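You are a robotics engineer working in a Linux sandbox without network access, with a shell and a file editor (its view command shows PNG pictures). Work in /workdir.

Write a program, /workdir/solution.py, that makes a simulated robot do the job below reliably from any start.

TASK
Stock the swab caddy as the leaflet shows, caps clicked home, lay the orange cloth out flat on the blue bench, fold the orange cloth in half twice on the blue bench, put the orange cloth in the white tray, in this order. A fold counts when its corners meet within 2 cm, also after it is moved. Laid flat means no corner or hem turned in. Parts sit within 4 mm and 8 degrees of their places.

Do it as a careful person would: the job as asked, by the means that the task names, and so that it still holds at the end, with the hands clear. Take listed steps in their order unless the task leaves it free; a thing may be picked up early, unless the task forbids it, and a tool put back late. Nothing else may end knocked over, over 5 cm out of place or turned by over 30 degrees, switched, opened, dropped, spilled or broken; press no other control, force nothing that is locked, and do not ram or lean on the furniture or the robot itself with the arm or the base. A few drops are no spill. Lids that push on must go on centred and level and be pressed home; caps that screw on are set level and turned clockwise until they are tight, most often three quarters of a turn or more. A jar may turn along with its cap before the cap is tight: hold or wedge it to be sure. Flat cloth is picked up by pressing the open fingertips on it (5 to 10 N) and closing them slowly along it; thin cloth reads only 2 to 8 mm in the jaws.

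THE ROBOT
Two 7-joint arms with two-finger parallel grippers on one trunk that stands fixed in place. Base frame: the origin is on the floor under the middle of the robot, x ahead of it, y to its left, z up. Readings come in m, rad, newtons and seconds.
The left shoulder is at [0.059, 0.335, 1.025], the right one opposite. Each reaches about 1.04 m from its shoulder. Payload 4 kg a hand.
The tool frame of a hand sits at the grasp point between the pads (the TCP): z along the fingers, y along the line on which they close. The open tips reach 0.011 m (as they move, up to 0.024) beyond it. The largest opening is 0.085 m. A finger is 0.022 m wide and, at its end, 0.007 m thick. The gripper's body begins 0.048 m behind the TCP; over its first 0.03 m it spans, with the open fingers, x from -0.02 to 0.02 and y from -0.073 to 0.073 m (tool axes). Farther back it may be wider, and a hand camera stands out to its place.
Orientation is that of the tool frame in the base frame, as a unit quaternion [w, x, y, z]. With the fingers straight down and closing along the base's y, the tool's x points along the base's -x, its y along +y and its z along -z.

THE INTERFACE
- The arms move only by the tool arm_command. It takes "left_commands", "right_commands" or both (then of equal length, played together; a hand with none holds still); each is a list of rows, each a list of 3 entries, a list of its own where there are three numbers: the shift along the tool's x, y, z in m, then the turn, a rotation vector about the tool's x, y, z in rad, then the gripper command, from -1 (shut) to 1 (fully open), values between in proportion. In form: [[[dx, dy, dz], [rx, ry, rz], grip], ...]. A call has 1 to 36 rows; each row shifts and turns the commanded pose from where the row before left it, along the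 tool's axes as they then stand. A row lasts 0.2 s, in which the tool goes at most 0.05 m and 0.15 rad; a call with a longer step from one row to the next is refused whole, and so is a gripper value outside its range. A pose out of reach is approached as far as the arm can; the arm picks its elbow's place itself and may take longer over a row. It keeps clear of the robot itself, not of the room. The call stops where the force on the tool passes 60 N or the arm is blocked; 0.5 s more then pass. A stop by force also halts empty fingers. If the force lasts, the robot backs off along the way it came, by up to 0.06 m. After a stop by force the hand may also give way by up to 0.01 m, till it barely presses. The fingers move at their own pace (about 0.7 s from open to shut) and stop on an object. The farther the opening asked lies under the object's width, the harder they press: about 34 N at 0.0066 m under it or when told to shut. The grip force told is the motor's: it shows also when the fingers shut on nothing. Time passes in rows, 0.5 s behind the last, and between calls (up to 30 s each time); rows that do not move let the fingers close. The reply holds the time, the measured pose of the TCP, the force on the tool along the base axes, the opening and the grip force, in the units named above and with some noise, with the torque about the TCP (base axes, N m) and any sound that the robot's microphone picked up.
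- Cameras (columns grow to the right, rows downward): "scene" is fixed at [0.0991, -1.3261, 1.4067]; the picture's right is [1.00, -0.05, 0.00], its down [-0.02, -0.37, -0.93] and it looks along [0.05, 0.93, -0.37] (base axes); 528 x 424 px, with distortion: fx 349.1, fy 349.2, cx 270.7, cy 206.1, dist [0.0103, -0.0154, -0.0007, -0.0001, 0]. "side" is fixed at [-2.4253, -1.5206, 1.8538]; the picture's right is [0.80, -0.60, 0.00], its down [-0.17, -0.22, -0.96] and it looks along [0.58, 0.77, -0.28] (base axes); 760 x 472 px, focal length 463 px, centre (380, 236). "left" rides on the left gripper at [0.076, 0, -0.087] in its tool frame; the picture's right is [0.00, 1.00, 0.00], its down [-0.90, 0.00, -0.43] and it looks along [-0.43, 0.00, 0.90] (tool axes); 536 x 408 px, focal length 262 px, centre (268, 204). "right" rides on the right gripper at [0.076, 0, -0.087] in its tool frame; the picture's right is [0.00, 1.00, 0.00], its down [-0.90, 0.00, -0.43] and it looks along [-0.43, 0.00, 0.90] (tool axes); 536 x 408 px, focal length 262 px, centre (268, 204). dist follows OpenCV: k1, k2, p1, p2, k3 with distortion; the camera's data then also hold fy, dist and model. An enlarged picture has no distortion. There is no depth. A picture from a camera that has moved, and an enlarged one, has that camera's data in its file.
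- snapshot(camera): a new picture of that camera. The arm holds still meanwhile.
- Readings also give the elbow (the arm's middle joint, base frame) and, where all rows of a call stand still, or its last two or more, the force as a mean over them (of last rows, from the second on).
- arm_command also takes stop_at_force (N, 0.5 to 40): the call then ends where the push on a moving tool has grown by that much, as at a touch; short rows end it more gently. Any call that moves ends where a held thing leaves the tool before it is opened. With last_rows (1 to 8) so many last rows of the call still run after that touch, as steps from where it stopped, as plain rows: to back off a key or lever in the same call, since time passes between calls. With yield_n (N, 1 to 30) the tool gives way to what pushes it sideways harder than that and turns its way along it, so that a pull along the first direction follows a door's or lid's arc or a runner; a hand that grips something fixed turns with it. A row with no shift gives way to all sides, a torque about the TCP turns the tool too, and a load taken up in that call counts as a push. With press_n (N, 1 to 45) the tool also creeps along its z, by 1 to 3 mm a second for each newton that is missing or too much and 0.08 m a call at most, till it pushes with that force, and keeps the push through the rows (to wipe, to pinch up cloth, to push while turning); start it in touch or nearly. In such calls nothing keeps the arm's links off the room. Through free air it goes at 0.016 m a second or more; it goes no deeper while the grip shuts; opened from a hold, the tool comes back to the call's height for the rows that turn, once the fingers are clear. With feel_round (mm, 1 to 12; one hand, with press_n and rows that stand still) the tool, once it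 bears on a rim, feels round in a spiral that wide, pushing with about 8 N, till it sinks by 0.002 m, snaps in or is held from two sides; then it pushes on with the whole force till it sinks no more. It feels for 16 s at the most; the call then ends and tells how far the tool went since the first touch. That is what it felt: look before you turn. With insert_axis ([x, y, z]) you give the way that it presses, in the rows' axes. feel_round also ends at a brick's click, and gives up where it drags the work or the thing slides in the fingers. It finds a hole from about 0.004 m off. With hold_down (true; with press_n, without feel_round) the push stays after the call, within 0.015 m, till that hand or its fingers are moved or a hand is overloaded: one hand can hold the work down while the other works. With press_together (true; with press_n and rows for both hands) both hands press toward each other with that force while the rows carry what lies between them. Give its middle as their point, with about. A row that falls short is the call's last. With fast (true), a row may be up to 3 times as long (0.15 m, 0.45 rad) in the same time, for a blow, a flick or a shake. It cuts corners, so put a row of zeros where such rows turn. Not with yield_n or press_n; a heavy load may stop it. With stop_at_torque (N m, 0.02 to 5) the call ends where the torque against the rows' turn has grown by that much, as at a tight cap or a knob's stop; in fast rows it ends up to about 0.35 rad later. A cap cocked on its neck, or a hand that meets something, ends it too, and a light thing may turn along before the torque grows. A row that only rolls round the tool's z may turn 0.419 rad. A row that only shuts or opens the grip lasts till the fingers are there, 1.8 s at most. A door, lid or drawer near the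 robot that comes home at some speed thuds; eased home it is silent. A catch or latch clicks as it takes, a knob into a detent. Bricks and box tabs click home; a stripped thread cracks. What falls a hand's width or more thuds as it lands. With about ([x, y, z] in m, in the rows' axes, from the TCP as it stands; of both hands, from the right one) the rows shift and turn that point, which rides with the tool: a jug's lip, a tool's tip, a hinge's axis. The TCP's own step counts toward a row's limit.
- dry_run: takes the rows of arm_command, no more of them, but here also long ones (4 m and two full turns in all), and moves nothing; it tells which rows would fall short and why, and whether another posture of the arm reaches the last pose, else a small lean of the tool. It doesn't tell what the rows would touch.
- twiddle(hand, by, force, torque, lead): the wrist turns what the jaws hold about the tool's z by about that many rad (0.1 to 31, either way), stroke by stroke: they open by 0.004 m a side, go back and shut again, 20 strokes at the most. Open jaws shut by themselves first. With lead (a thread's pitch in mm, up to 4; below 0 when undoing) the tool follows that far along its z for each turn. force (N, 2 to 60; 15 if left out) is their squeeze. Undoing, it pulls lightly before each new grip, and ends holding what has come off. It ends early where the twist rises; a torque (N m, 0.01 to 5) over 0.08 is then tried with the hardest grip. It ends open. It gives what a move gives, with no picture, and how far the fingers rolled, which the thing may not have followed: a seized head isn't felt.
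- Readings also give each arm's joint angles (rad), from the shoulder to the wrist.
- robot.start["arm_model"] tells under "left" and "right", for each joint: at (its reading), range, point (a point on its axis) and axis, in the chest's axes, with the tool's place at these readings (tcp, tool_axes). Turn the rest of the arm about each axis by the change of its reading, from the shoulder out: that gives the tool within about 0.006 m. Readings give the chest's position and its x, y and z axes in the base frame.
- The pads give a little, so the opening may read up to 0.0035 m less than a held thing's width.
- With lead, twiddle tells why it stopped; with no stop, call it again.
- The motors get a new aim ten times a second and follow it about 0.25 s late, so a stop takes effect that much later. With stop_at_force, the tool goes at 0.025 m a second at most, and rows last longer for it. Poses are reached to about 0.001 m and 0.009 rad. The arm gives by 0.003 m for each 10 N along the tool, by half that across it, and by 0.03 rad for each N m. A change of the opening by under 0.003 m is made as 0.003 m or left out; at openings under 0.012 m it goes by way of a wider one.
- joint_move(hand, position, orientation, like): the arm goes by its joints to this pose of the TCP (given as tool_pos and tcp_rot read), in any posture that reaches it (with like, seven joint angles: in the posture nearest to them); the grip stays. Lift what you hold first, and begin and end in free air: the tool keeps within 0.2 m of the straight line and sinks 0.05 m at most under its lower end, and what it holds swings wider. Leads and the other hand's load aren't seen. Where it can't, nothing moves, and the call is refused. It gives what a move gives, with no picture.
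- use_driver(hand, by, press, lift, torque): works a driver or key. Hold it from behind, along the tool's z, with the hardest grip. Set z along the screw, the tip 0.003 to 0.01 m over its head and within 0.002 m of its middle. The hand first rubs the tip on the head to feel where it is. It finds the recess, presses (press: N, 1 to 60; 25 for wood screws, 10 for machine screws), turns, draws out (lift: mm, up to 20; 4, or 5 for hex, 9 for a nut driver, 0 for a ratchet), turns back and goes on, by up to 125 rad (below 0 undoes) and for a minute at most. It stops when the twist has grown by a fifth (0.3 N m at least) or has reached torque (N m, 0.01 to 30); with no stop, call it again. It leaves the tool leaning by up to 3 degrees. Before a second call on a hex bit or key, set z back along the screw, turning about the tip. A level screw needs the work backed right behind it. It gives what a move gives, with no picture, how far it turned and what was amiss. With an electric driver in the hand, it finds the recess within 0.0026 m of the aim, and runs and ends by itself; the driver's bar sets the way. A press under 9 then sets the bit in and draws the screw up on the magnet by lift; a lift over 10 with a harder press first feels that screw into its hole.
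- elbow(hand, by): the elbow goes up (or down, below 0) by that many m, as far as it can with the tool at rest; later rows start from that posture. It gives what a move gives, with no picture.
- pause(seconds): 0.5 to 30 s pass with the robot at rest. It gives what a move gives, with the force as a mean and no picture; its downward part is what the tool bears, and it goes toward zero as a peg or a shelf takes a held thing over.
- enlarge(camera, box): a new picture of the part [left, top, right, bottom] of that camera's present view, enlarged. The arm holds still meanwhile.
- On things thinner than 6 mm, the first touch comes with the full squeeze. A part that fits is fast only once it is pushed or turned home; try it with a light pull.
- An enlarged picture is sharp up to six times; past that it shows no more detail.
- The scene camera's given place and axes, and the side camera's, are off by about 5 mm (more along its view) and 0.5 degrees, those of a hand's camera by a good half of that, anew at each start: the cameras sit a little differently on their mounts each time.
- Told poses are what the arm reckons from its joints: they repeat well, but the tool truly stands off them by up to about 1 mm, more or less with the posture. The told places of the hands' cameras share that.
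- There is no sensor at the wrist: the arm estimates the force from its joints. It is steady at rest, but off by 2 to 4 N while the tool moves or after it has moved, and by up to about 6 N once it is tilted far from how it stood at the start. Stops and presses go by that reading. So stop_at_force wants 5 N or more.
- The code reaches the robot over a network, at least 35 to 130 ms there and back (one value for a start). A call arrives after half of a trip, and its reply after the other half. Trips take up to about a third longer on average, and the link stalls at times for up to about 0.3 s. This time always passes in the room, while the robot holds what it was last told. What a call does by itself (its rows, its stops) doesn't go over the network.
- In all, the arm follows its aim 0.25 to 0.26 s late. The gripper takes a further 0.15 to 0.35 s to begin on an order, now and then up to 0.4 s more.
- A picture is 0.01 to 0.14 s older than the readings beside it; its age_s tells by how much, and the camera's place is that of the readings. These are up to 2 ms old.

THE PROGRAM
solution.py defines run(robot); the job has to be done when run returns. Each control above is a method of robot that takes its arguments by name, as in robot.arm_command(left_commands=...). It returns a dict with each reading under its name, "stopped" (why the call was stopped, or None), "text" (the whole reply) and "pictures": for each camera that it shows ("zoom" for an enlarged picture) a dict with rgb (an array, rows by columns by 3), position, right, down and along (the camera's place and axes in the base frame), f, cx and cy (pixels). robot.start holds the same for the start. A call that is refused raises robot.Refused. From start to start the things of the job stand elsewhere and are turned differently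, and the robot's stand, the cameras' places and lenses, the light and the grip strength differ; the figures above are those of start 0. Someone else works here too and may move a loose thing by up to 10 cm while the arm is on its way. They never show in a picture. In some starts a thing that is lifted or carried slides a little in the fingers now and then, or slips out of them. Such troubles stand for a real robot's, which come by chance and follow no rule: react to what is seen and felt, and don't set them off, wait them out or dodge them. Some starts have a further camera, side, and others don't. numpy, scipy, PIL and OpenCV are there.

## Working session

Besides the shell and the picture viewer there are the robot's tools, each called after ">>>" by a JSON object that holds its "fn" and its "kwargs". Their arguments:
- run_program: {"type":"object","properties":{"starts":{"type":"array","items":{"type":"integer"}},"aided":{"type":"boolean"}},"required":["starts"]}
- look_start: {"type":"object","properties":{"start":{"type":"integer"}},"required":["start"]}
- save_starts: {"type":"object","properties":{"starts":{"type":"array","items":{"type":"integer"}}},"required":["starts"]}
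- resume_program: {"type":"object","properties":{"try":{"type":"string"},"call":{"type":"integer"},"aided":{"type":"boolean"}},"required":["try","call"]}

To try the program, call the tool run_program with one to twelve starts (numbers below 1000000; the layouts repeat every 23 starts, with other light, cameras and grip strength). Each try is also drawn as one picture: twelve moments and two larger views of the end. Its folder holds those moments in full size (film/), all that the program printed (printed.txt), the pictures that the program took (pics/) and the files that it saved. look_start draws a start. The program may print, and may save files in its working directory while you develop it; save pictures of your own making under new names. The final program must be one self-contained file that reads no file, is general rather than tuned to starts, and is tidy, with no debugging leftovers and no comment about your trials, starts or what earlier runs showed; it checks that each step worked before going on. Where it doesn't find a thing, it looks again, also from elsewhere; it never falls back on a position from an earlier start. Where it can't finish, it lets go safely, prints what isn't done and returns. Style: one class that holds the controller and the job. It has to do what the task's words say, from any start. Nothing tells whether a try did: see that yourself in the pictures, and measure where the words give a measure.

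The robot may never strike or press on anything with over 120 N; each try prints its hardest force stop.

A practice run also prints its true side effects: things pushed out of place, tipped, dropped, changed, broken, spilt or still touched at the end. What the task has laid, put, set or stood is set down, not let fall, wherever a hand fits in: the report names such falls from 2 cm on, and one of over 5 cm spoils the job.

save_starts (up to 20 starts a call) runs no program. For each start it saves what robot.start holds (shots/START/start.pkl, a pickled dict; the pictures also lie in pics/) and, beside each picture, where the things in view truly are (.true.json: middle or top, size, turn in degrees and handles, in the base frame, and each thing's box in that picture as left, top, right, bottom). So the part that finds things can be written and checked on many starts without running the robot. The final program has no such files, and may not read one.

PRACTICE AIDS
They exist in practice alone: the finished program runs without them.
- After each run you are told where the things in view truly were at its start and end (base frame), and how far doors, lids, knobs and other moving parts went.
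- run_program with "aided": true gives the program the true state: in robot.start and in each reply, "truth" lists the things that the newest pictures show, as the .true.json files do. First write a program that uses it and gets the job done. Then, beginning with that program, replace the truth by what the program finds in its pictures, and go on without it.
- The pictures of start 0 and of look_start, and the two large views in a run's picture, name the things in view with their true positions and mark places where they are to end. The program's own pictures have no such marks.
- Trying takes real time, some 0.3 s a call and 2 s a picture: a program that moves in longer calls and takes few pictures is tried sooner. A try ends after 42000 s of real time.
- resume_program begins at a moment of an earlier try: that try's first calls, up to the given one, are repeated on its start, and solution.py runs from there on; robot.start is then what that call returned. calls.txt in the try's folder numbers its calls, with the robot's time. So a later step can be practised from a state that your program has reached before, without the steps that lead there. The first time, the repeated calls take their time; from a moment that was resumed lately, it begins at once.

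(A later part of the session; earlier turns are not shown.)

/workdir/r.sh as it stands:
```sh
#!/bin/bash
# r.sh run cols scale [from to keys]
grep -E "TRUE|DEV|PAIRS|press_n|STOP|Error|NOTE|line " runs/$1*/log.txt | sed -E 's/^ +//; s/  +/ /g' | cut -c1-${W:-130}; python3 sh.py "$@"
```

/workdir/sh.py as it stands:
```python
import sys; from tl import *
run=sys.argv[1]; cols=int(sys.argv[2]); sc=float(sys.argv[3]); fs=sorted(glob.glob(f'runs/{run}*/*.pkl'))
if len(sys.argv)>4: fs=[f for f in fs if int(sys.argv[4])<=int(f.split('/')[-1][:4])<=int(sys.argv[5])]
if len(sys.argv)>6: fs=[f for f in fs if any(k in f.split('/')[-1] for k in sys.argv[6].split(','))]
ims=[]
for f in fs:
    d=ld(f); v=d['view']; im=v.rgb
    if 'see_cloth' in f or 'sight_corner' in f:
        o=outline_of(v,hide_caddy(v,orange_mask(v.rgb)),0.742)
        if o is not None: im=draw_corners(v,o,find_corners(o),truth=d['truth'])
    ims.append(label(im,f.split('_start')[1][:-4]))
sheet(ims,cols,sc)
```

>>> {"fn": "run_program", "kwargs": {"starts": [0], "aided": true}}

```text
start 0: the program ran to its end; ended at 65 s after 34 calls; force stops 0; side effects: none; picture: runs/032_start0/film.png
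truly, at the start (base frame, m): alcohol spray middle [0.685, 0.375, 0.799], turned -90.0 degrees; swab tube middle [0.6, 0.375, 0.785], turned -90.0 degrees; swab tube middle [0.6, 0.325, 0.785], turned -90.0 degrees; inspection torch middle [0.685, 0.25, 0.79], turned -90.0 degrees; die brush middle [0.689, 0.19, 0.754], turned -90.0 degrees; test strip vial middle [0.733, 0.33, 0.776], turned -90.0 degrees; spray cap middle [0.685, 0.312, 0.762], turned -90.0 degrees; test swab middle [0.599, 0.258, 0.786], turned -90.0 degrees; test swab middle [0.602, 0.204, 0.786], turned -90.0 degrees; orange cloth middle [0.745, -0.081, 0.76], its own corners [[0.823, -0.037, 0.741], [0.801, -0.12, 0.741], [0.777, -0.109, 0.786], [0.709, 0.019, 0.741]], 24% lying open; blue bench top [0.81, 0.05, 0.74], turned -90.0 degrees; white tray top [0.756, -0.316, 0.744], turned -116.0 degrees; caddy board middle [0.71, 0.29, 0.769], turned -90.0 degrees; swab caddy middle [0.81, 0.29, 0.765], turned -90.0 degrees
truly, at the end (base frame, m): alcohol spray middle [0.685, 0.375, 0.799], turned -90.0 degrees; swab tube middle [0.6, 0.375, 0.785], turned -90.0 degrees; swab tube middle [0.6, 0.325, 0.785], turned -90.0 degrees; inspection torch middle [0.685, 0.25, 0.79], turned -90.0 degrees; die brush middle [0.689, 0.19, 0.754], turned -90.0 degrees; test strip vial middle [0.733, 0.33, 0.776], turned -90.0 degrees; spray cap middle [0.685, 0.312, 0.762], turned -90.0 degrees; test swab middle [0.599, 0.258, 0.786], turned -90.0 degrees; test swab middle [0.602, 0.204, 0.786], turned -90.0 degrees; orange cloth middle [0.615, -0.065, 0.76], its own corners [[0.71, -0.074, 0.748], [0.668, -0.15, 0.741], [0.606, -0.08, 0.763], [0.569, -0.05, 0.744]], 21% lying open; blue bench top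 [0.81, 0.05, 0.74], turned -90.0 degrees; white tray top [0.756, -0.316, 0.744], turned -116.0 degrees; caddy board middle [0.71, 0.29, 0.769], turned -90.0 degrees; swab caddy middle [0.81, 0.29, 0.765], turned -90.0 degrees
truly, parts that move: pink mailer back wall turns from 90 (shut) to 0 (open) degrees: -0 at the start, -0 to -0 on the way, -0 at the end
```

```bash
cd /workdir; ./r.sh 032 4 0.75
```

```text
TRUE seen [[823,-37,1],[801,-120,1],[777,-109,46],[709,19,1]] open 0.24 top 59 
NOTE area 0.2212
NOTE angles {left:[-13.8256 9.7103 -2.3897] right:[-92.9511 -0. -0. ]}
#12 t33.4 r [0.672, -0.0693, 0.7658] F[-1.9, -0.2, 7.2] op 0.0023 press_n=7 
TRUE pinched [[823,-37,1],[801,-121,1],[764,-106,56],[704,16,1]] open 0.22 top 59 
#19 t41.7 l [0.6812, 0.0097, 0.8379] F[-21.7, 7.1, 5.5] op 0.0241 press_n=7 
TRUE pinched [[823,-36,1],[804,-121,1],[770,-112,56],[697,9,1]] open 0.21 top 59 
TRUE hang [[823,-36,1],[804,-121,1],[782,-112,36],[687,7,1]] open 0.21 top 60 
#24 t50.8 l [0.6759, 0.0057, 0.8861] F[-0.2, 1.1, -0.2] op 0.0000 r [0.6773, -0.0816, 0.8168] F[-0.2, -1.2, -0.2] op 0.0023 stop_a
NOTE chord 0.08171
TRUE hang [[702,-69,8],[674,-147,1],[613,-82,103],[570,-73,116]] open 0.2 top 230 
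TRUE down [[708,-67,4],[672,-147,2],[619,-69,88],[575,-41,104]] open 0.18 top 218 
TRUE seen [[710,-74,8],[668,-150,1],[606,-80,23],[569,-50,4]] open 0.21 top 65 
NOTE area 0.1867
```

View /workdir/v/m.png

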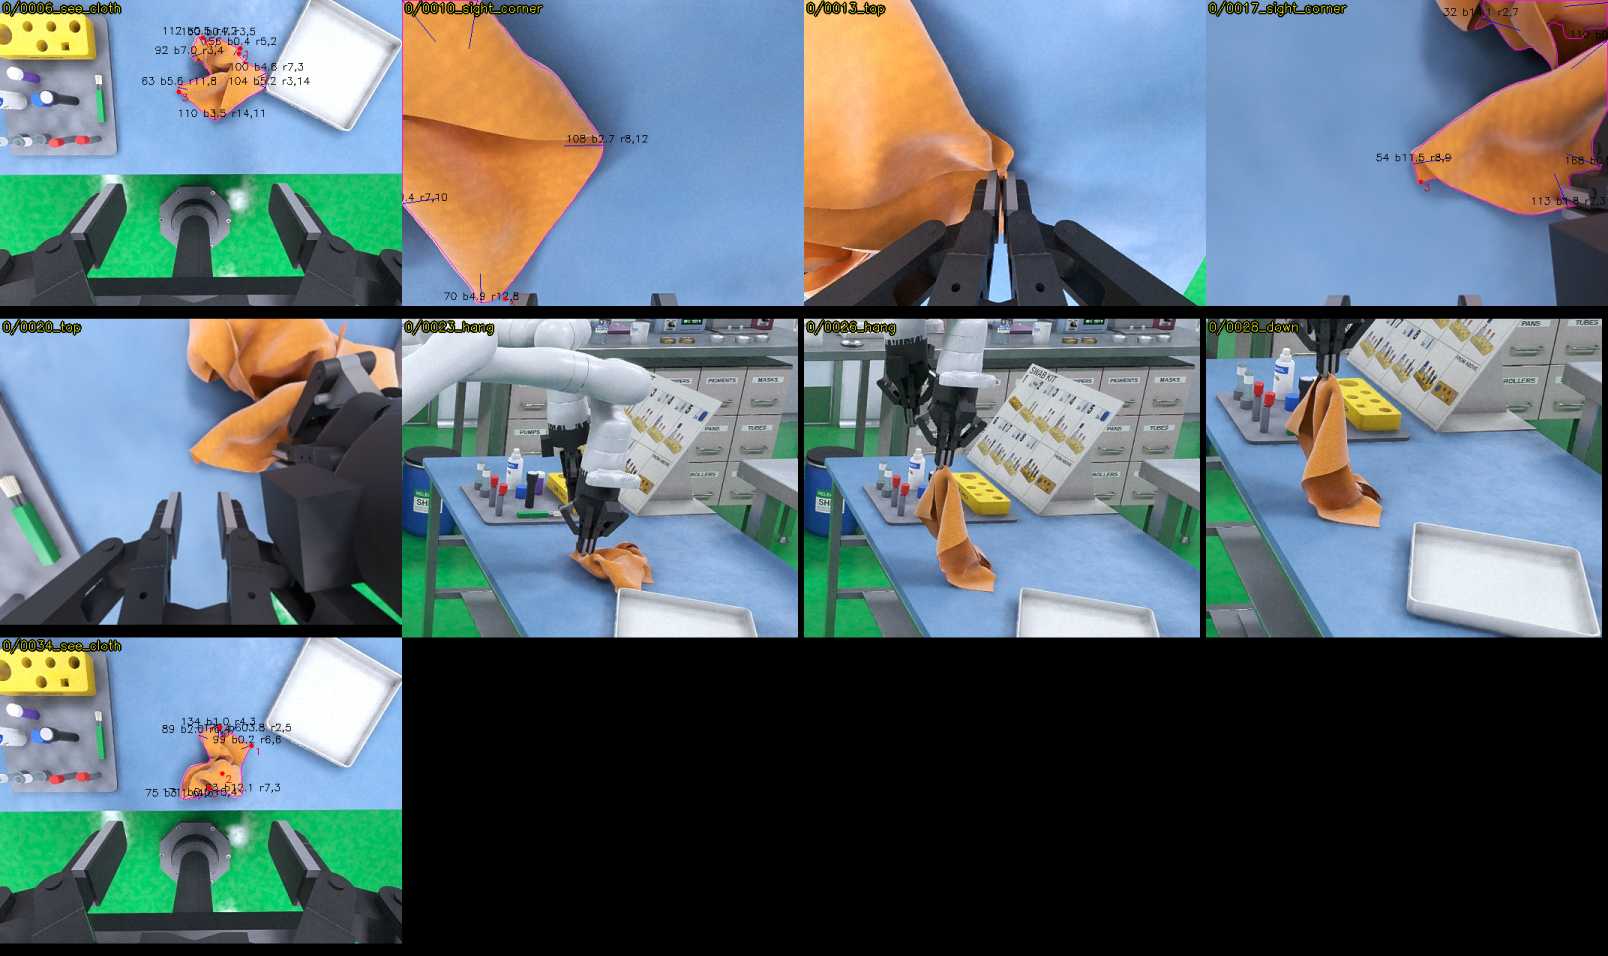

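```bash
cd /workdir && ls && cat src/1_geometry.py && cat build.sh r.sh
```

```text
__pycache__
base.py
build.sh
cad.py
ed.py
kin.py
lg.sh
mont.py
old
pics
r.sh
runs
sh.py
shots
solution.py
src
start0
summ.py
t.py
tl.py
v
x1.py
x2.py
x_cad.py
x_cl.py
"""Stocks the swab caddy, lays the orange cloth flat, folds it twice and puts it in the tray."""
from types import SimpleNamespace

import cv2
import numpy as np
from scipy import ndimage
from scipy.optimize import least_squares
from scipy.spatial.transform import Rotation

HANDS = ("left", "right")
SIDE = {"left": 1.0, "right": -1.0}
UP = np.array([0.0, 0.0, 1.0])
FINGERS_DOWN = Rotation.from_euler("x", np.pi)
ELBOW_UP = [-0.1, 0.5, -0.6, 1.4, 0.3, 1.1, -0.5]
WRIST_BEHIND_TCP = 0.3095
WRIST_REACH = 0.722
CAMERA_IN_TOOL = np.array([0.076, 0.0, -0.087])
CAMERA_PITCH = 25.5
FULL_OPENING = 0.085
TOUCH_FORCE = 6.0


class Unfinished(Exception):
    """A step that could not be completed."""


# ---------------------------------------------------------------- geometry

def heading(degrees):
    angle = np.radians(degrees)
    return np.stack([np.cos(angle), np.sin(angle)], -1)


def bearing(vector):
    return float(np.degrees(np.arctan2(vector[1], vector[0])))


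def length(vector):
    return np.linalg.norm(vector, axis=-1)


def unit(vector):
    return vector / (length(vector)[..., None] + 1e-12)


def at_height(xy, z):
    xy = np.asarray(xy, float)[..., :2]
    return np.concatenate([xy, np.broadcast_to(z, xy.shape[:-1])[..., None]], -1)


def grid(xs, ys):
    return np.stack(np.meshgrid(xs, ys, indexing="ij"), -1).reshape(-1, 2)


def ramp(value, low, high):
    return np.clip((value - low) / (high - low), 0.0, 1.0)


def attitude(spin, lean=0.0, toward=None):
    """A hand's attitude: its spin about the vertical and the lean of its fingers along x and y, in degrees."""
    return np.r_[spin, lean * heading(spin if toward is None else toward)]


def spin_along(direction, hand="left"):
    """The spin that turns the camera's side of the hand this way, within what the wrist can turn."""
    return SIDE[hand] * ((SIDE[hand] * bearing(direction) + 205) % 360 - 205)


def turned(vector, degrees):
    c, s = heading(degrees)
    return np.asarray(vector)[..., :2] @ [[c, s], [-s, c]]


def angle_between(first, second):
    return (bearing(second) - bearing(first) + 180) % 360 - 180


def rotation_of(angles):
    lean = Rotation.from_rotvec([angles[2], -angles[1], 0.0], degrees=True)
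    return lean * Rotation.from_euler("z", angles[0], degrees=True) * FINGERS_DOWN


def attitude_of(rotation):
    fingers = rotation.apply(UP)
    lean = np.degrees(np.arctan2(length(fingers[:2]), -fingers[2])) * heading(bearing(fingers))
    upright = Rotation.from_rotvec([lean[1], -lean[0], 0.0], degrees=True).inv() * rotation
    return np.r_[bearing(upright.apply([1.0, 0.0, 0.0])), lean]


def shoulder(hand):
    return np.array([0.059, 0.335 * SIDE[hand], 1.025])


def overreach(hand, position, angles):
    """By how much this pose lies beyond the arm's reach; below zero if it is within."""
    return length(position - WRIST_BEHIND_TCP * rotation_of(angles).apply(UP) - shoulder(hand)) - WRIST_REACH


def within_reach(hand, position, angles):
    """This pose, with the fingers leaned outward as far as the arm needs to reach it."""
    outward = np.r_[0.0, unit((position - shoulder(hand))[:2])]
    trials = [angles + extra * outward for extra in range(0, 60, 2)]
    return position, next((trial for trial in trials if overreach(hand, position, trial) < -0.005), trials[-1])


def fingertip_depth(opening):
    """How far the fingertips stand beyond the TCP at this opening."""
    return np.sqrt(0.0575 ** 2 - (opening / 2 - 0.0057) ** 2) - 0.033


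def fingertips_at(spot, angles):
    """The pose in which the lowest edge of the shut fingertips lies on this spot."""
    rotation = rotation_of(angles)
    edge = -0.011 * np.clip(10 * rotation.apply([1.0, 0.0, 0.0])[2], -1, 1)
    return spot - rotation.apply([edge, 0.0, fingertip_depth(0.0)]), angles


def hand_points(opening):
    """Points on the fingers, the gripper's body and its camera, in the tool frame."""
    half, tip = opening / 2, fingertip_depth(opening)
    profile = np.array([(0.011, half + 0.0075, tip), (0.011, half + 0.0075, tip - 0.018),
                        (0.011, half + 0.014, tip - 0.022), (0.0135, half + 0.016, tip - 0.037),
                        (0.0135, half + 0.031, tip - 0.048), (0.02, 0.069, -0.068), (0.02, 0.069, -0.09)])
    points = []
    for x, y, z in np.linspace(profile[:-1], profile[1:], 4).reshape(-1, 3):
        ys = np.linspace(half if z > tip - 0.045 else 0.0, y, 3)
        points.append(at_height(grid([-x, 0.0, x], np.r_[ys, -ys]), z))
    for z in np.arange(-0.07, -0.32, -0.025):
        points.append(at_height((0.04 if z > -0.14 else 0.05) * heading(np.arange(0, 360, 30)), z))
    for z in (-0.11, -0.077):
        points.append(at_height(grid([0.056, 0.076, 0.096], np.linspace(-0.045, 0.045, 5)), z))
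    return np.concatenate(points)


def clearance(points, obstacles):
    """The least distance of these points from upright cylinders, given as rows of x, y, radius and top."""
    beside = length(points[:, None, :2] - obstacles[:, :2]) - obstacles[:, 2]
    return np.maximum(beside, points[:, 2:] - obstacles[:, 3]).min()


def viewpoint(target, angles, distance, row):
    """The TCP position from which a hand's camera sees the target at this distance and picture row."""
    pitch = np.radians(CAMERA_PITCH) + np.arctan((row - 204) / 262)
    return target - rotation_of(angles).apply(CAMERA_IN_TOOL + distance * np.array([-np.sin(pitch), 0, np.cos(pitch)]))


# ---------------------------------------------------------------- pictures

def view_of(picture, mount):
    """A picture with its camera's place, corrected by the shift and turn of the camera on its mount."""
    axes = np.array([picture["right"], picture["down"], picture["along"]], float).T
    return SimpleNamespace(
        picture=picture, rgb=picture["rgb"], f=picture["f"], centre=np.array([picture["cx"], picture["cy"]]),
        position=np.array(picture["position"]) + axes @ mount[:3],
        axes=axes @ Rotation.from_rotvec(mount[3:]).as_matrix())


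def project(view, points):
    local = (np.asarray(points) - view.position) @ view.axes
    return view.centre + view.f * local[..., :2] / np.maximum(local[..., 2:], 1e-3)


def on_plane(view, pixels, z):
    rays = at_height((np.asarray(pixels, float) - view.centre) / view.f, 1.0) @ view.axes.T
    return view.position + rays * ((z - view.position[2]) / rays[..., 2])[..., None]


def sample(view, image, points):
    """The image's values where these points show; nan outside it."""
    if image.ndim == 3:
        return np.stack([sample(view, image[..., c], points) for c in range(image.shape[2])], -1)
    pixels = project(view, points) - 0.5
    return ndimage.map_coordinates(image, [pixels[..., 1], pixels[..., 0]], np.float32, order=1, cval=np.nan)


def above_fingers(view):
    """A mask of the picture's rows that the hand's own fingers never cover."""
    rows = (np.arange(view.rgb.shape[0]) - view.centre[1]) / view.f < 0.12
    return np.repeat(rows[:, None], view.rgb.shape[1], 1)

#!/bin/bash
# build.sh           -> clean solution.py
# build.sh dev [x.py] -> with the logging harness (and an experiment file)
cd /workdir; cat src/[0-9]*.py > src/lib.py
if [ "$1" = dev ]; then cat src/lib.py src/dev.py $2 > solution.py; else cp src/lib.py solution.py; fi
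python3 -m py_compile solution.py && wc -l solution.py
#!/bin/bash
# r.sh run cols scale [from to keys]
grep -E "TRUE|DEV|PAIRS|press_n|STOP|Error|NOTE|line " runs/$1*/log.txt | sed -E 's/^ +//; s/  +/ /g' | cut -c1-${W:-130}; python3 sh.py "$@"
```

```bash
cd /workdir && cat src/3_cloth.py src/4_robot.py src/6_cloth.py src/9_end.py src/dev.py
```

```text
# ---------------------------------------------------------------- the cloth and the tray

CLOTH_SIDE = 0.3
OUTLINE_STEP = 0.002
PINCH_OPENING = 0.036
PINCH_INSET = 0.01
PINCH_FORCE = 7


def cross(a, b):
    return a[..., 0] * b[..., 1] - a[..., 1] * b[..., 0]


def orange_mask(rgb):
    r, g, b = np.moveaxis(cv2.GaussianBlur(np.float32(rgb), (0, 0), 0.8) + 1, -1, 0)
    return (r > 1.25 * b) & (r > 80) & (g - b > 0.12 * (r - b)) & ((g - b < 0.7 * (r - b)) | (r > 245))


def outline_of(view, mask, z):
    """The outline of the mask's largest patch on this plane, anticlockwise in even steps, or None."""
    contours = cv2.findContours(cv2.morphologyEx(np.uint8(mask), cv2.MORPH_OPEN, np.ones((2, 2))),
                                cv2.RETR_EXTERNAL, cv2.CHAIN_APPROX_NONE)[0]
    contour = max(contours, key=cv2.contourArea, default=[])
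    if len(contour) < 60:
        return None
    points = on_plane(view, ndimage.gaussian_filter1d(contour[:, 0] + 0.0, 1.0, axis=0, mode="wrap"), z)[:, :2]
    points = points if area_of(points) > 0 else points[::-1]
    run = np.r_[0.0, np.cumsum(length(np.roll(points, -1, 0) - points))]
    steps = np.arange(0.0, run[-1], OUTLINE_STEP)
    return np.stack([np.interp(steps, run[:-1], points[:, axis], period=run[-1]) for axis in (0, 1)], -1)


def area_of(outline):
    return cross(outline, np.roll(outline, -1, 0)).sum() / 2


def find_corners(outline):
    """The outline's outward corners: tip, inward direction, angle, bluntness and the straight edge to each side."""
    ahead, behind = (unit(np.roll(outline, -steps, 0) - outline) for steps in (10, -10))
    angles = np.degrees(np.arctan2(cross(ahead, behind), (ahead * behind).sum(1))) % 360
    corners = []
    for index in np.flatnonzero((angles == ndimage.minimum_filter1d(angles, 21, mode="wrap")) & (angles < 140)):
        edges = [np.take(outline, index + way * np.arange(4, 160), 0, mode="wrap") for way in (1, -1)]
        ways = [unit(edge[9:18].mean(0) - edge[:9].mean(0)) for edge in edges]
        starts = [edge[:18].mean(0) for edge in edges]
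        meeting = starts[0] + ways[0] * cross(starts[1] - starts[0], ways[1]) / (cross(*ways) + 1e-9)
        corners.append(SimpleNamespace(
            index=index, tip=outline[index], inward=unit(ways[0] + ways[1]), runs=[straight_run(edge) for edge in edges],
            angle=np.degrees(np.arctan2(cross(*ways), ways[0] @ ways[1])), blunt=length(outline - meeting).min()))
    return corners


def straight_run(edge):
    """How far these outline points stay near a straight line."""
    for count in range(len(edge), 3, -2):
        if np.abs(cross(edge[:count] - edge[0], unit(edge[count - 1] - edge[0]))).max() < 0.002 + count * 0.00005:
            return length(edge[count - 1] - edge[0]) + 4 * OUTLINE_STEP
    return 0.0

class Job:
    """The controller of both arms and the job that they do."""

    def __init__(self, robot):
        self.robot = robot
        self.state = robot.start
        self.opening = {hand: FULL_OPENING for hand in HANDS}
        self.mount = {hand: np.zeros(6) for hand in HANDS}
        self.clicked = False
        self.caddy = None
        self.grey = None
        self.bench = None
        self.loose = []
        self.holders = []
        self.stocked = []
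        self.held = None

    # ------------------------------------------------------------ moving

    def pose(self, hand):
        w, x, y, z = self.state[hand + "_tcp_rot"]
        return np.array(self.state[hand + "_tool_pos"]), attitude_of(Rotation.from_quat([x, y, z, w]))

    def row(self, hand, shift=(0, 0, 0), turn=(0, 0, 0)):
        grip = float(np.clip(2 * self.opening[hand] / FULL_OPENING - 1, -1, 1))
        return [[float(value) for value in shift], [float(value) for value in turn], grip]

    def play(self, rows, **options):
        """Plays the rows of one or both hands; False if the call was stopped."""
        for first in range(0, len(next(iter(rows.values()))), 36):
            commands = {hand + "_commands": rows[hand][first:first + 36] for hand in rows}
            self.state = self.robot.arm_command(**commands, **options)
            self.clicked = self.clicked or "snap" in str(self.state.get("heard"))
            if self.state["stopped"]:
                return False
        return True

    def move_both(self, *stages, step=0.04, **options):
        """Moves through stages, each of which gives some hands a position and an attitude."""
        poses = {hand: self.pose(hand) for stage in stages for hand in stage}
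        rows = {hand: [] for hand in poses}
        for stage in stages:
            goals = {**poses, **stage}
            count = max(max(length(np.subtract(goals[hand][0], poses[hand][0])) / step,
                            length(goals[hand][1] - poses[hand][1]) / min(7.5, 250 * step), 1) for hand in poses)
            count = int(np.ceil(count))
            for hand in poses:
                shift = np.subtract(goals[hand][0], poses[hand][0]) / count
                turns = [rotation_of(angles) for angles in np.linspace(poses[hand][1], goals[hand][1], count + 1)]
                rows[hand] += [self.row(hand, before.inv().apply(shift), (before.inv() * after).as_rotvec())
                               for before, after in zip(turns, turns[1:])]
            poses = goals
        return self.play(rows, **options)

    def move(self, hand, *poses, **options):
        return self.move_both(*[{hand: pose} for pose in poses], **options)

    def shift(self, hand, offset, **options):
        position, angles = self.pose(hand)
        return self.move(hand, (position + offset, angles), **options)

    def feel(self, hand, position, angles, force=TOUCH_FORCE):
        """Moves slowly toward a pose; False if the hand met something on the way."""
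        return self.move(hand, (position, angles), step=0.005, stop_at_force=force)

    def travel(self, hand, position, angles, over):
        """Goes to a pose by way of a height that clears whatever stands on the bench."""
        here, now = self.pose(hand)
        way = [within_reach(hand, at_height(point, over), turn)
               for point, turn in ((here, now), (position, angles)) if point[2] < over - 0.005]
        return self.move(hand, *way, (position, angles))

    def set_opening(self, hands, opening):
        self.opening.update({hand: opening for hand in hands})
        self.play({hand: [self.row(hand)] for hand in hands})

    def get_ready(self, hand):
        """Brings the hand before its shoulder, camera outward, in a posture that is free to turn both ways."""
        x, y, z, w = rotation_of(attitude(0, 10)).as_quat()
        self.state = self.robot.joint_move(hand=hand, position=[0.52, 0.28 * SIDE[hand], 1.02],
                                           orientation=[float(value) for value in (w, x, y, z)], like=ELBOW_UP)

    # ------------------------------------------------------------ looking

    def look(self, hand, target=None, radius=None):
        """A picture from the hand at rest, enlarged around the target if there is one."""
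        self.state = self.robot.pause(seconds=0.5)
        if target is None:
            return view_of(self.robot.snapshot(camera=hand)["pictures"][hand], self.mount[hand])
        position, angles = self.pose(hand)
        local = rotation_of(angles).inv().apply(target - position) - CAMERA_IN_TOOL
        c, s = heading(CAMERA_PITCH)
        depth = local @ [-s, 0, c]
        half = np.clip(262 * radius / depth, 34, 204) * np.array([536 / 408, 1])
        middle = np.clip([268, 204] + 262 * np.array([local[1], local @ [-c, 0, -s]]) / depth, half, [536, 408] - half)
        box = [int(round(value)) for value in np.r_[middle - half, middle + half]]
        return view_of(self.robot.enlarge(camera=hand, box=box)["pictures"]["zoom"], self.mount[hand])


    # ------------------------------------------------------------ seeing the cloth

    def cloth_mask(self, view):
        """The cloth's pixels, without the caddy whose yellow is near its colour."""
        mask = np.uint8(orange_mask(view.rgb))
        block = from_caddy(self.caddy, grid([-1, 1], [-1, 1]) * np.add(CADDY_HALF, 0.006))
        cv2.fillConvexPoly(mask, cv2.convexHull(np.int32(project(view, np.r_[block, block - CADDY_HEIGHT * UP]))), 0)
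        return mask

    def cloth_outline(self, view):
        return outline_of(view, self.cloth_mask(view), self.bench + 0.002)

    def raise_hands(self):
        poses = {hand: self.pose(hand) for hand in HANDS}
        self.move_both({hand: within_reach(hand, at_height(position, max(position[2], self.bench + 0.19)), angles)
                        for hand, (position, angles) in poses.items()})

    def see_cloth(self):
        """The cloth's outline, seen from above with the hands clear of it."""
        self.raise_hands()
        self.opening.update(left=FULL_OPENING, right=FULL_OPENING)
        self.move_both({"left": ([0.5, 0.3, 1.0], attitude(0, 10)),
                        "right": ([0.6, -0.03, self.bench + 0.37], attitude(0, 15))})
        return self.cloth_outline(self.look("right"))

    # ------------------------------------------------------------ pinching the cloth

    def pinch_angles(self, hand, corner, outward):
        """The attitude for closing the fingers along a corner's middle line, or None if none is free."""
        spin = spin_along(turned(corner.inward, 90 * SIDE[hand] * (1 if outward else -1)), hand)
        spot, obstacles = at_height(corner.tip + PINCH_INSET * corner.inward, self.bench), self.obstacles()[1:]
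        for lean in sorted(range(-35, 36, 5), key=abs):
            position, angles = fingertips_at(spot, attitude(spin, lean))
            if (-178 < SIDE[hand] * spin < 150 and overreach(hand, position + 0.03 * UP, angles) < -0.005 and
                    clearance(rotation_of(angles).apply(hand_points(PINCH_OPENING)) + position, obstacles) > 0.004):
                return angles
        return None

    def sight_corner(self, hand, corner, angles):
        """A corner seen again from close above, or None if it is no longer there."""
        target = at_height(corner.tip, self.bench)
        self.move(hand, within_reach(hand, viewpoint(target, angles, 0.21, 135), angles))
        outline = self.cloth_outline(self.look(hand, target, 0.08))
        found = [other for other in ([] if outline is None else find_corners(outline))
                 if length(other.tip - corner.tip) < 0.04 and other.inward @ corner.inward > 0.7]
        return min(found, key=lambda other: length(other.tip - corner.tip), default=None)

    def pinch(self, hand, corner, angles):
        """Presses the open fingertips on a corner and shuts them along the cloth; False if they hold nothing."""
        self.opening[hand] = PINCH_OPENING
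        corner = self.sight_corner(hand, corner, angles)
        if corner is None:
            return False
        position, _ = fingertips_at(at_height(corner.tip + PINCH_INSET * corner.inward, self.bench), angles)
        self.move(hand, (position + 0.04 * UP, angles), (position + 0.003 * UP, angles), step=0.02)
        rows = [self.row(hand)] * 2
        inward = rotation_of(angles).inv().apply(at_height(corner.inward, 0.0))
        for self.opening[hand] in np.linspace(PINCH_OPENING, 0.0, 10)[1:]:
            rows.append(self.row(hand, inward * PINCH_OPENING / 18 * FOLLOW))
        if not self.play({hand: rows + [self.row(hand)] * 2}, press_n=PINCH_FORCE):
            self.set_opening([hand], 0.0)
        return self.has_cloth(hand)

    def has_cloth(self, hand):
        return self.opening[hand] == 0 and self.state[hand + "_opening"] > 0.0007
    # ------------------------------------------------------------ the job

    def run(self):
        try:
            self.stock_caddy()
        except Unfinished as reason:
            print("Not done:", reason)
        self.move("left", ([0.6, 0.29, 1.04], attitude(0, 20)))
        self.look("left")


def run(robot):
    Job(robot).run()


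# ======================= development harness =======================
import pickle as _pk, sys as _sys, time as _time, functools as _ft, traceback as _tb
np.set_printoptions(precision=4, suppress=True, linewidth=200)
_LOG = open('log.txt', 'w', buffering=1)
_STACK = []
def _fmt(v):
    if isinstance(v, SimpleNamespace):
        if hasattr(v, 'rgb'): return '<view>'
        return '{' + ' '.join(f'{k}={_fmt(x)}' for k, x in vars(v).items()) + '}'
    if isinstance(v, np.ndarray): return np.array2string(v, precision=4).replace('\n', '') if v.size < 13 else f'<{v.shape}>'
    if isinstance(v, (tuple, list)): return '(' + ', '.join(map(_fmt, v)) + ')' if len(v) < 13 else f'<{len(v)} items>'
    if isinstance(v, dict): return '<pic>' if 'rgb' in v else '{' + ' '.join(f'{k}:{_fmt(x)}' for k, x in v.items()) + '}'
    if isinstance(v, (float, np.floating)): return f'{v:.4g}'
    if callable(v): return '<f>'
    return str(v)
def note(*a): print('  ' * len(_STACK) + ' '.join(map(_fmt, a)), file=_LOG)
class _Proxy:
    def __init__(s, robot): s._r = robot; s.start = robot.start; s.Refused = robot.Refused; s.n = DEV.get('first', 0); s.truth = robot.start.get('truth'); s.job = None
    def __getattr__(s, name):
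        def call(**k):
            r = getattr(s._r, name)(**k); s.n += 1
            if r.get('truth'): s.truth = r['truth']
            if name in ('snapshot', 'enlarge'):
                p = r['pictures']['zoom' if name == 'enlarge' else k['camera']]; tag = '%04d_%s' % (s.n, _STACK[-1] if _STACK else 'top')
                _pk.dump(dict(pic=p, truth=r.get('truth'), cam=k['camera'], job={a: b for a, b in vars(s.job).items() if a != 'robot' and a != 'state'}, state={a: b for a, b in s.job.state.items() if a != 'pictures'}), open(tag + '.pkl', 'wb'))
                note('#%d' % s.n, 'pic', tag); DEV.get('on_pic', lambda *a: 0)(s, r)
            elif name != 'pause' and 'time' in r:
                hs = [h for h in HANDS if h + '_commands' in k or k.get('hand') == h]
                note('#%d' % s.n, 't%.1f' % r['time'], *['%s %s F%s op %.4f' % (h[0], r[h + '_tool_pos'], r[h + '_force'], r[h + '_opening']) for h in hs],
                     *['%s=%s' % (a, _fmt(b)) for a, b in k.items() if a in ('stop_at_force', 'press_n', 'feel_round')], ('STOP ' + r['stopped'][:70]) if r['stopped'] else '', ('HEARD ' + str(r['heard'])) if r.get('heard') else '')
            return r
        return call
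def _trace(f, name):
    @_ft.wraps(f)
    def g(*a, **k):
        note('>', name, *[x for x in a if not isinstance(x, Job)]); _STACK.append(name)
        try: r = f(*a, **k)
        finally: _STACK.pop()
        note('<', name, r); DEV.get('after_' + name, lambda *a: 0)(r, *a); return r
    return g
def _trace1(f, name):
    def g(*a, **k):
        r = f(*a, **k); note('=', name, [x for x in a if isinstance(x, (str, bool))], r); return r
    return g
DEV = {}
def _install():
    quiet = {'pose', 'row', 'play', 'move', 'move_both', 'shift', 'feel', 'travel', 'set_opening', 'look', 'seat', 'obstacles', 'hold_position', 'room', 'holds', 'note_grip', 'tell_colours', 'cloth_mask', 'cloth_outline', 'has_cloth', 'raise_hands', 'pinch_angles', 'run', '__init__'} | DEV.get('quiet', set())
    for n, f in list(vars(Job).items()):
        if callable(f) and n not in quiet: setattr(Job, n, _trace(f, n))
    for n in ['fit_caddy', 'find_part', 'find_rim', 'find_held'] + DEV.get('loud', []): globals()[n] = _trace1(globals()[n], n)
def run(robot):
    _install(); p = _Proxy(robot); job = Job(p); p.job = job
    try: DEV.get('main', Job.run)(job)
    except Exception:
        note(_tb.format_exc()); raise
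```

```bash
cd /workdir && cat x_cl.py x1.py sh.py tl.py ed.py
```

```text
import json as _json
def C(job, tag='', snap=None):
    if snap: job.robot.snapshot(camera=snap)
    for t in job.robot.truth or []:
        if t['name']=='orange cloth':
            note('TRUE',tag,str(np.round(np.array(t['own_corners'])*1000-[0,0,740]).astype(int).tolist()).replace(' ',''),'open',t['lies_open'],'top',round(t['top_z']*1000-740), {k:v for k,v in t.items() if k not in ('name','centre','corners','top_z','own_corners','lies_open','box')} or '')
            return np.array(t['own_corners'])
def adopt(job):
    for h in HANDS: job.opening[h]=job.state[h+'_opening'] if job.state[h+'_grip_force']<5 else 0.0
    job.bench=0.74
def tip_pose(spot, angles, opening=0.0, z=0.74):
    R=rotation_of(angles); x=R.apply([1,0,0])
    off=R.apply([-0.011*np.clip(x[2]/0.1,-1,1),0,fingertip_depth(opening)])
    return at_height(spot,z)-off, angles
def shot(job,hand,target,radius,tag):
    _STACK.append(tag); v=job.look(hand,np.array(target),radius); _STACK.pop(); return C(job,tag)
def over(job,tag):
    job.opening.update(left=0.085,right=0.085)
    job.move_both({h:(at_height(job.pose(h)[0],max(0.92,job.pose(h)[0][2])),job.pose(h)[1]) for h in HANDS},{'left':([0.52,0.3,1.0],attitude(0,10)),'right':([0.62,-0.02,1.05],attitude(0,15))})
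    return shot(job,'right',[0.69,0,0.74],0.17,tag)
def close_on(job,hand,w,n=5,pre=2,press=7,to=0.0):
    rows=[]
    for x in [w]*pre+list(np.linspace(w,to,n+1)[1:])+[to]:
        job.opening[hand]=x; rows.append(job.row(hand))
    if not job.play({hand:rows},press_n=press): job.set_opening([hand],to)
def dev_sq(c,k):
    """corner k's offset from where the other three put it: along diagonal (inward +), across, height"""
    ideal=c[(k+1)%4]+c[(k-1)%4]-c[(k+2)%4]; d=unit((c.mean(0)-ideal)[:2]); e=(c[k]-ideal)[:2]
    note('DEV corner',k,'in %.0f across %.0f z %.0f'%(e@d*1000,np.cross(d,e)*1000,c[k][2]*1000-740))
def pinch_at(job,hand,q,an,w,**k):
    job.opening[hand]=w
    job.move(hand,tip_pose(q,an,w,0.80),tip_pose(q,an,w,0.743)); close_on(job,hand,w,**k)
    return job.state[hand+'_opening']>0.001
def pairs(c,P):
    note('PAIRS',*['%.0f/%.0f'%(1000*length((c[i]-c[j])[:2]),1000*length(c[i]-c[j])) for i,j in P])
def sides(job,c,tag,ks):
    job.move_both({h:(at_height(job.pose(h)[0],max(0.92,job.pose(h)[0][2])),job.pose(h)[1]) for h in HANDS},{'left':([0.52,0.33,1.0],attitude(0,10)),'right':([0.52,-0.33,1.0],attitude(0,10))})
    for k in ks:
        h='right' if c[k][1]<0 else 'left'; a=attitude(-50*SIDE[h],50); tg=at_height(c[k],0.75)
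        job.move(h,(viewpoint(tg,a,0.27,130),a)); shot(job,h,tg,0.06,tag); job.move(h,([0.52,0.33*SIDE[h],1.0],attitude(0,10)))
def scene(job,tag,box=(350,170,470,290)):
    _STACK.append(tag); job.robot.enlarge(camera='scene',box=list(box)); _STACK.pop(); return C(job,tag)
def spread(c):
    D=c[:,None]-c[None]; note('PAIRS spread %.0f/%.0f'%(1000*length(D[...,:2]).max(),1000*length(D).max()))
FOLLOW=1
def pretend(job,stocked=True):
    job.bench=0.74; job.caddy=np.array([.81,.29,.782,0.]); job.stocked=list(LEAFLET) if stocked else []; job.holders=[(np.array([-0.21,-0.086]),0.076),(np.array([-0.21,-0.032]),0.076)]
def tips(job,h):
    p,a=job.pose(h); return p+fingertip_depth(0)*rotation_of(a).apply(UP)
def nearest(cs,xy): return min(cs,key=lambda c:length(c.tip-np.array(xy)))
def pinch_pair(job,A,B,outward):
    P={'left':A,'right':B}; an={h:job.pinch_angles(h,P[h],outward) for h in HANDS}; note('NOTE angles',an)
    job.move_both({h:(at_height(P[h].tip,0.95)+[-0.03,0.12*SIDE[h],0],an[h]) for h in HANDS})
    for h in ('right','left'):
        if not job.pinch(h,P[h],an[h]): note('NOTE missed',h); return False
        C(job,'pinched',h); other=P['left' if h=='right' else 'right'].tip
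        job.shift(h,at_height(0.006*unit(other-P[h].tip),0.008))
    return True
def lay_pair(job,chord,outward,xe=0.825,sweep=0,yc=0.0,hang=0.33,wipe=0.0):
    sp={h:90*SIDE[h]*(1 if outward else -1) for h in HANDS}
    def both(x,z,lean,extra=0,half=None): return {h:fingertips_at(np.array([x,yc+SIDE[h]*(half or chord/2),0.74+z]),attitude(sp[h]+extra*SIDE[h],lean,0)) for h in HANDS}
    job.move_both({h:within_reach(h,job.pose(h)[0]+0.1*UP,job.pose(h)[1]) for h in HANDS},both(0.6,hang,10,half=chord/2-0.005),step=0.025)
    scene(job,'hang',(330,120,480,270))
    job.move_both(both(0.6,hang,10,half=chord/2+0.03),step=0.001,stop_at_force=5)
    chord=tips(job,'left')[1]-tips(job,'right')[1]-0.004; note('NOTE chord',chord)
    job.move_both(both(0.5,hang,5),both(0.53,hang-0.02,5),step=0.015); scene(job,'hang',(330,120,480,270))
    job.move_both(both(xe-0.02,0.03,22,sweep),both(xe,0.008,25,sweep),step=0.02); scene(job,'down')
    job.set_opening(HANDS,0.025)
    job.move_both(both(xe+wipe,0.01,28,sweep),both(xe+wipe,0.06,30,sweep),step=0.015)
def seen(job):
    o=job.see_cloth(); C(job,'seen'); cs=find_corners(o); note('NOTE area',area_of(o)/0.09); return o,cs
def main(job):
    pretend(job,False)
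    for h in HANDS: job.get_ready(h)
    o,cs=seen(job); A,B=nearest(cs,(0.72,0.02)),nearest(cs,(0.637,-0.067))
    if pinch_pair(job,A,B,True): lay_pair(job,length(A.tip-B.tip)-0.01,True,hang=0.35)
    seen(job)
DEV.update(main=main)
import sys; from tl import *
run=sys.argv[1]; cols=int(sys.argv[2]); sc=float(sys.argv[3]); fs=sorted(glob.glob(f'runs/{run}*/*.pkl'))
if len(sys.argv)>4: fs=[f for f in fs if int(sys.argv[4])<=int(f.split('/')[-1][:4])<=int(sys.argv[5])]
if len(sys.argv)>6: fs=[f for f in fs if any(k in f.split('/')[-1] for k in sys.argv[6].split(','))]
ims=[]
for f in fs:
    d=ld(f); v=d['view']; im=v.rgb
    if 'see_cloth' in f or 'sight_corner' in f:
        o=outline_of(v,hide_caddy(v,orange_mask(v.rgb)),0.742)
        if o is not None: im=draw_corners(v,o,find_corners(o),truth=d['truth'])
    ims.append(label(im,f.split('_start')[1][:-4]))
sheet(ims,cols,sc)
import sys,pickle,glob,time; sys.path.insert(0,'src')
from lib import *
np.set_printoptions(precision=1,suppress=True,linewidth=190)
def ld(f):
    d=pickle.load(open(f,'rb')); d['view']=view_of(d['pic'],d['job']['mount'][d['cam']] if d['cam'] in HANDS else np.zeros(6)); return d
def sheet(ims,cols,scale=1,out='v/m.png'):
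    h=max(i.shape[0] for i in ims); w=max(i.shape[1] for i in ims); ims=[np.pad(i,((0,h-i.shape[0]),(0,w-i.shape[1]),(0,0))) for i in ims]
    ims+=[np.zeros_like(ims[0])]*(-len(ims)%cols)
    M=np.vstack([np.hstack(ims[i:i+cols]) for i in range(0,len(ims),cols)])
    cv2.imwrite(out,cv2.resize(M[...,::-1],None,fx=scale,fy=scale,interpolation=cv2.INTER_AREA))
def label(im,t):
    im=im.copy(); cv2.putText(im,t,(3,16),0,0.55,(0,0,0),3); cv2.putText(im,t,(3,16),0,0.55,(255,255,0),1); return im
def hide_caddy(v,m,caddy=np.array([.81,.29,.782,0])):
    pts=np.concatenate([from_caddy(caddy,grid([-.045,.045],[-.105,.105]))+dz*UP for dz in (0.005,-0.036)]); m=np.uint8(m)
    cv2.fillConvexPoly(m,cv2.convexHull(np.int32(project(v,pts))),0); return m
def draw_corners(v,o,cs,z=0.742,truth=None):
    im=v.rgb.copy(); cv2.polylines(im,[np.int32(project(v,at_height(o,z)))],True,(255,0,255),1)
    for c in cs:
        p=np.int32(project(v,at_height(c.tip,z))); cv2.line(im,p,np.int32(project(v,at_height(c.tip+0.02*c.inward,z))),(0,0,255),1)
        cv2.putText(im,'%.0f b%.1f r%.0f,%.0f'%(c.angle,c.blunt*1000,c.runs[0]*100,c.runs[1]*100),p+[-50,-4],0,0.45,(0,0,0),1)
    for t in truth or []:
        for k,q in enumerate(t.get('own_corners',[])):
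            p=np.int32(project(v,q)); cv2.circle(im,p,3,(255,0,0),-1); cv2.putText(im,str(k),p+[4,12],0,0.45,(200,0,0),1)
    return im
def sub(f,a,b):
    s=open('src/'+f).read(); assert s.count(a)==1,(f,s.count(a),a); open('src/'+f,'w').write(s.replace(a,b))
def between(f,a,b,new):
    s=open('src/'+f).read(); i=s.index(a); j=s.index(b,i+1) if b else len(s); open('src/'+f,'w').write(s[:i]+new+s[j:])
```

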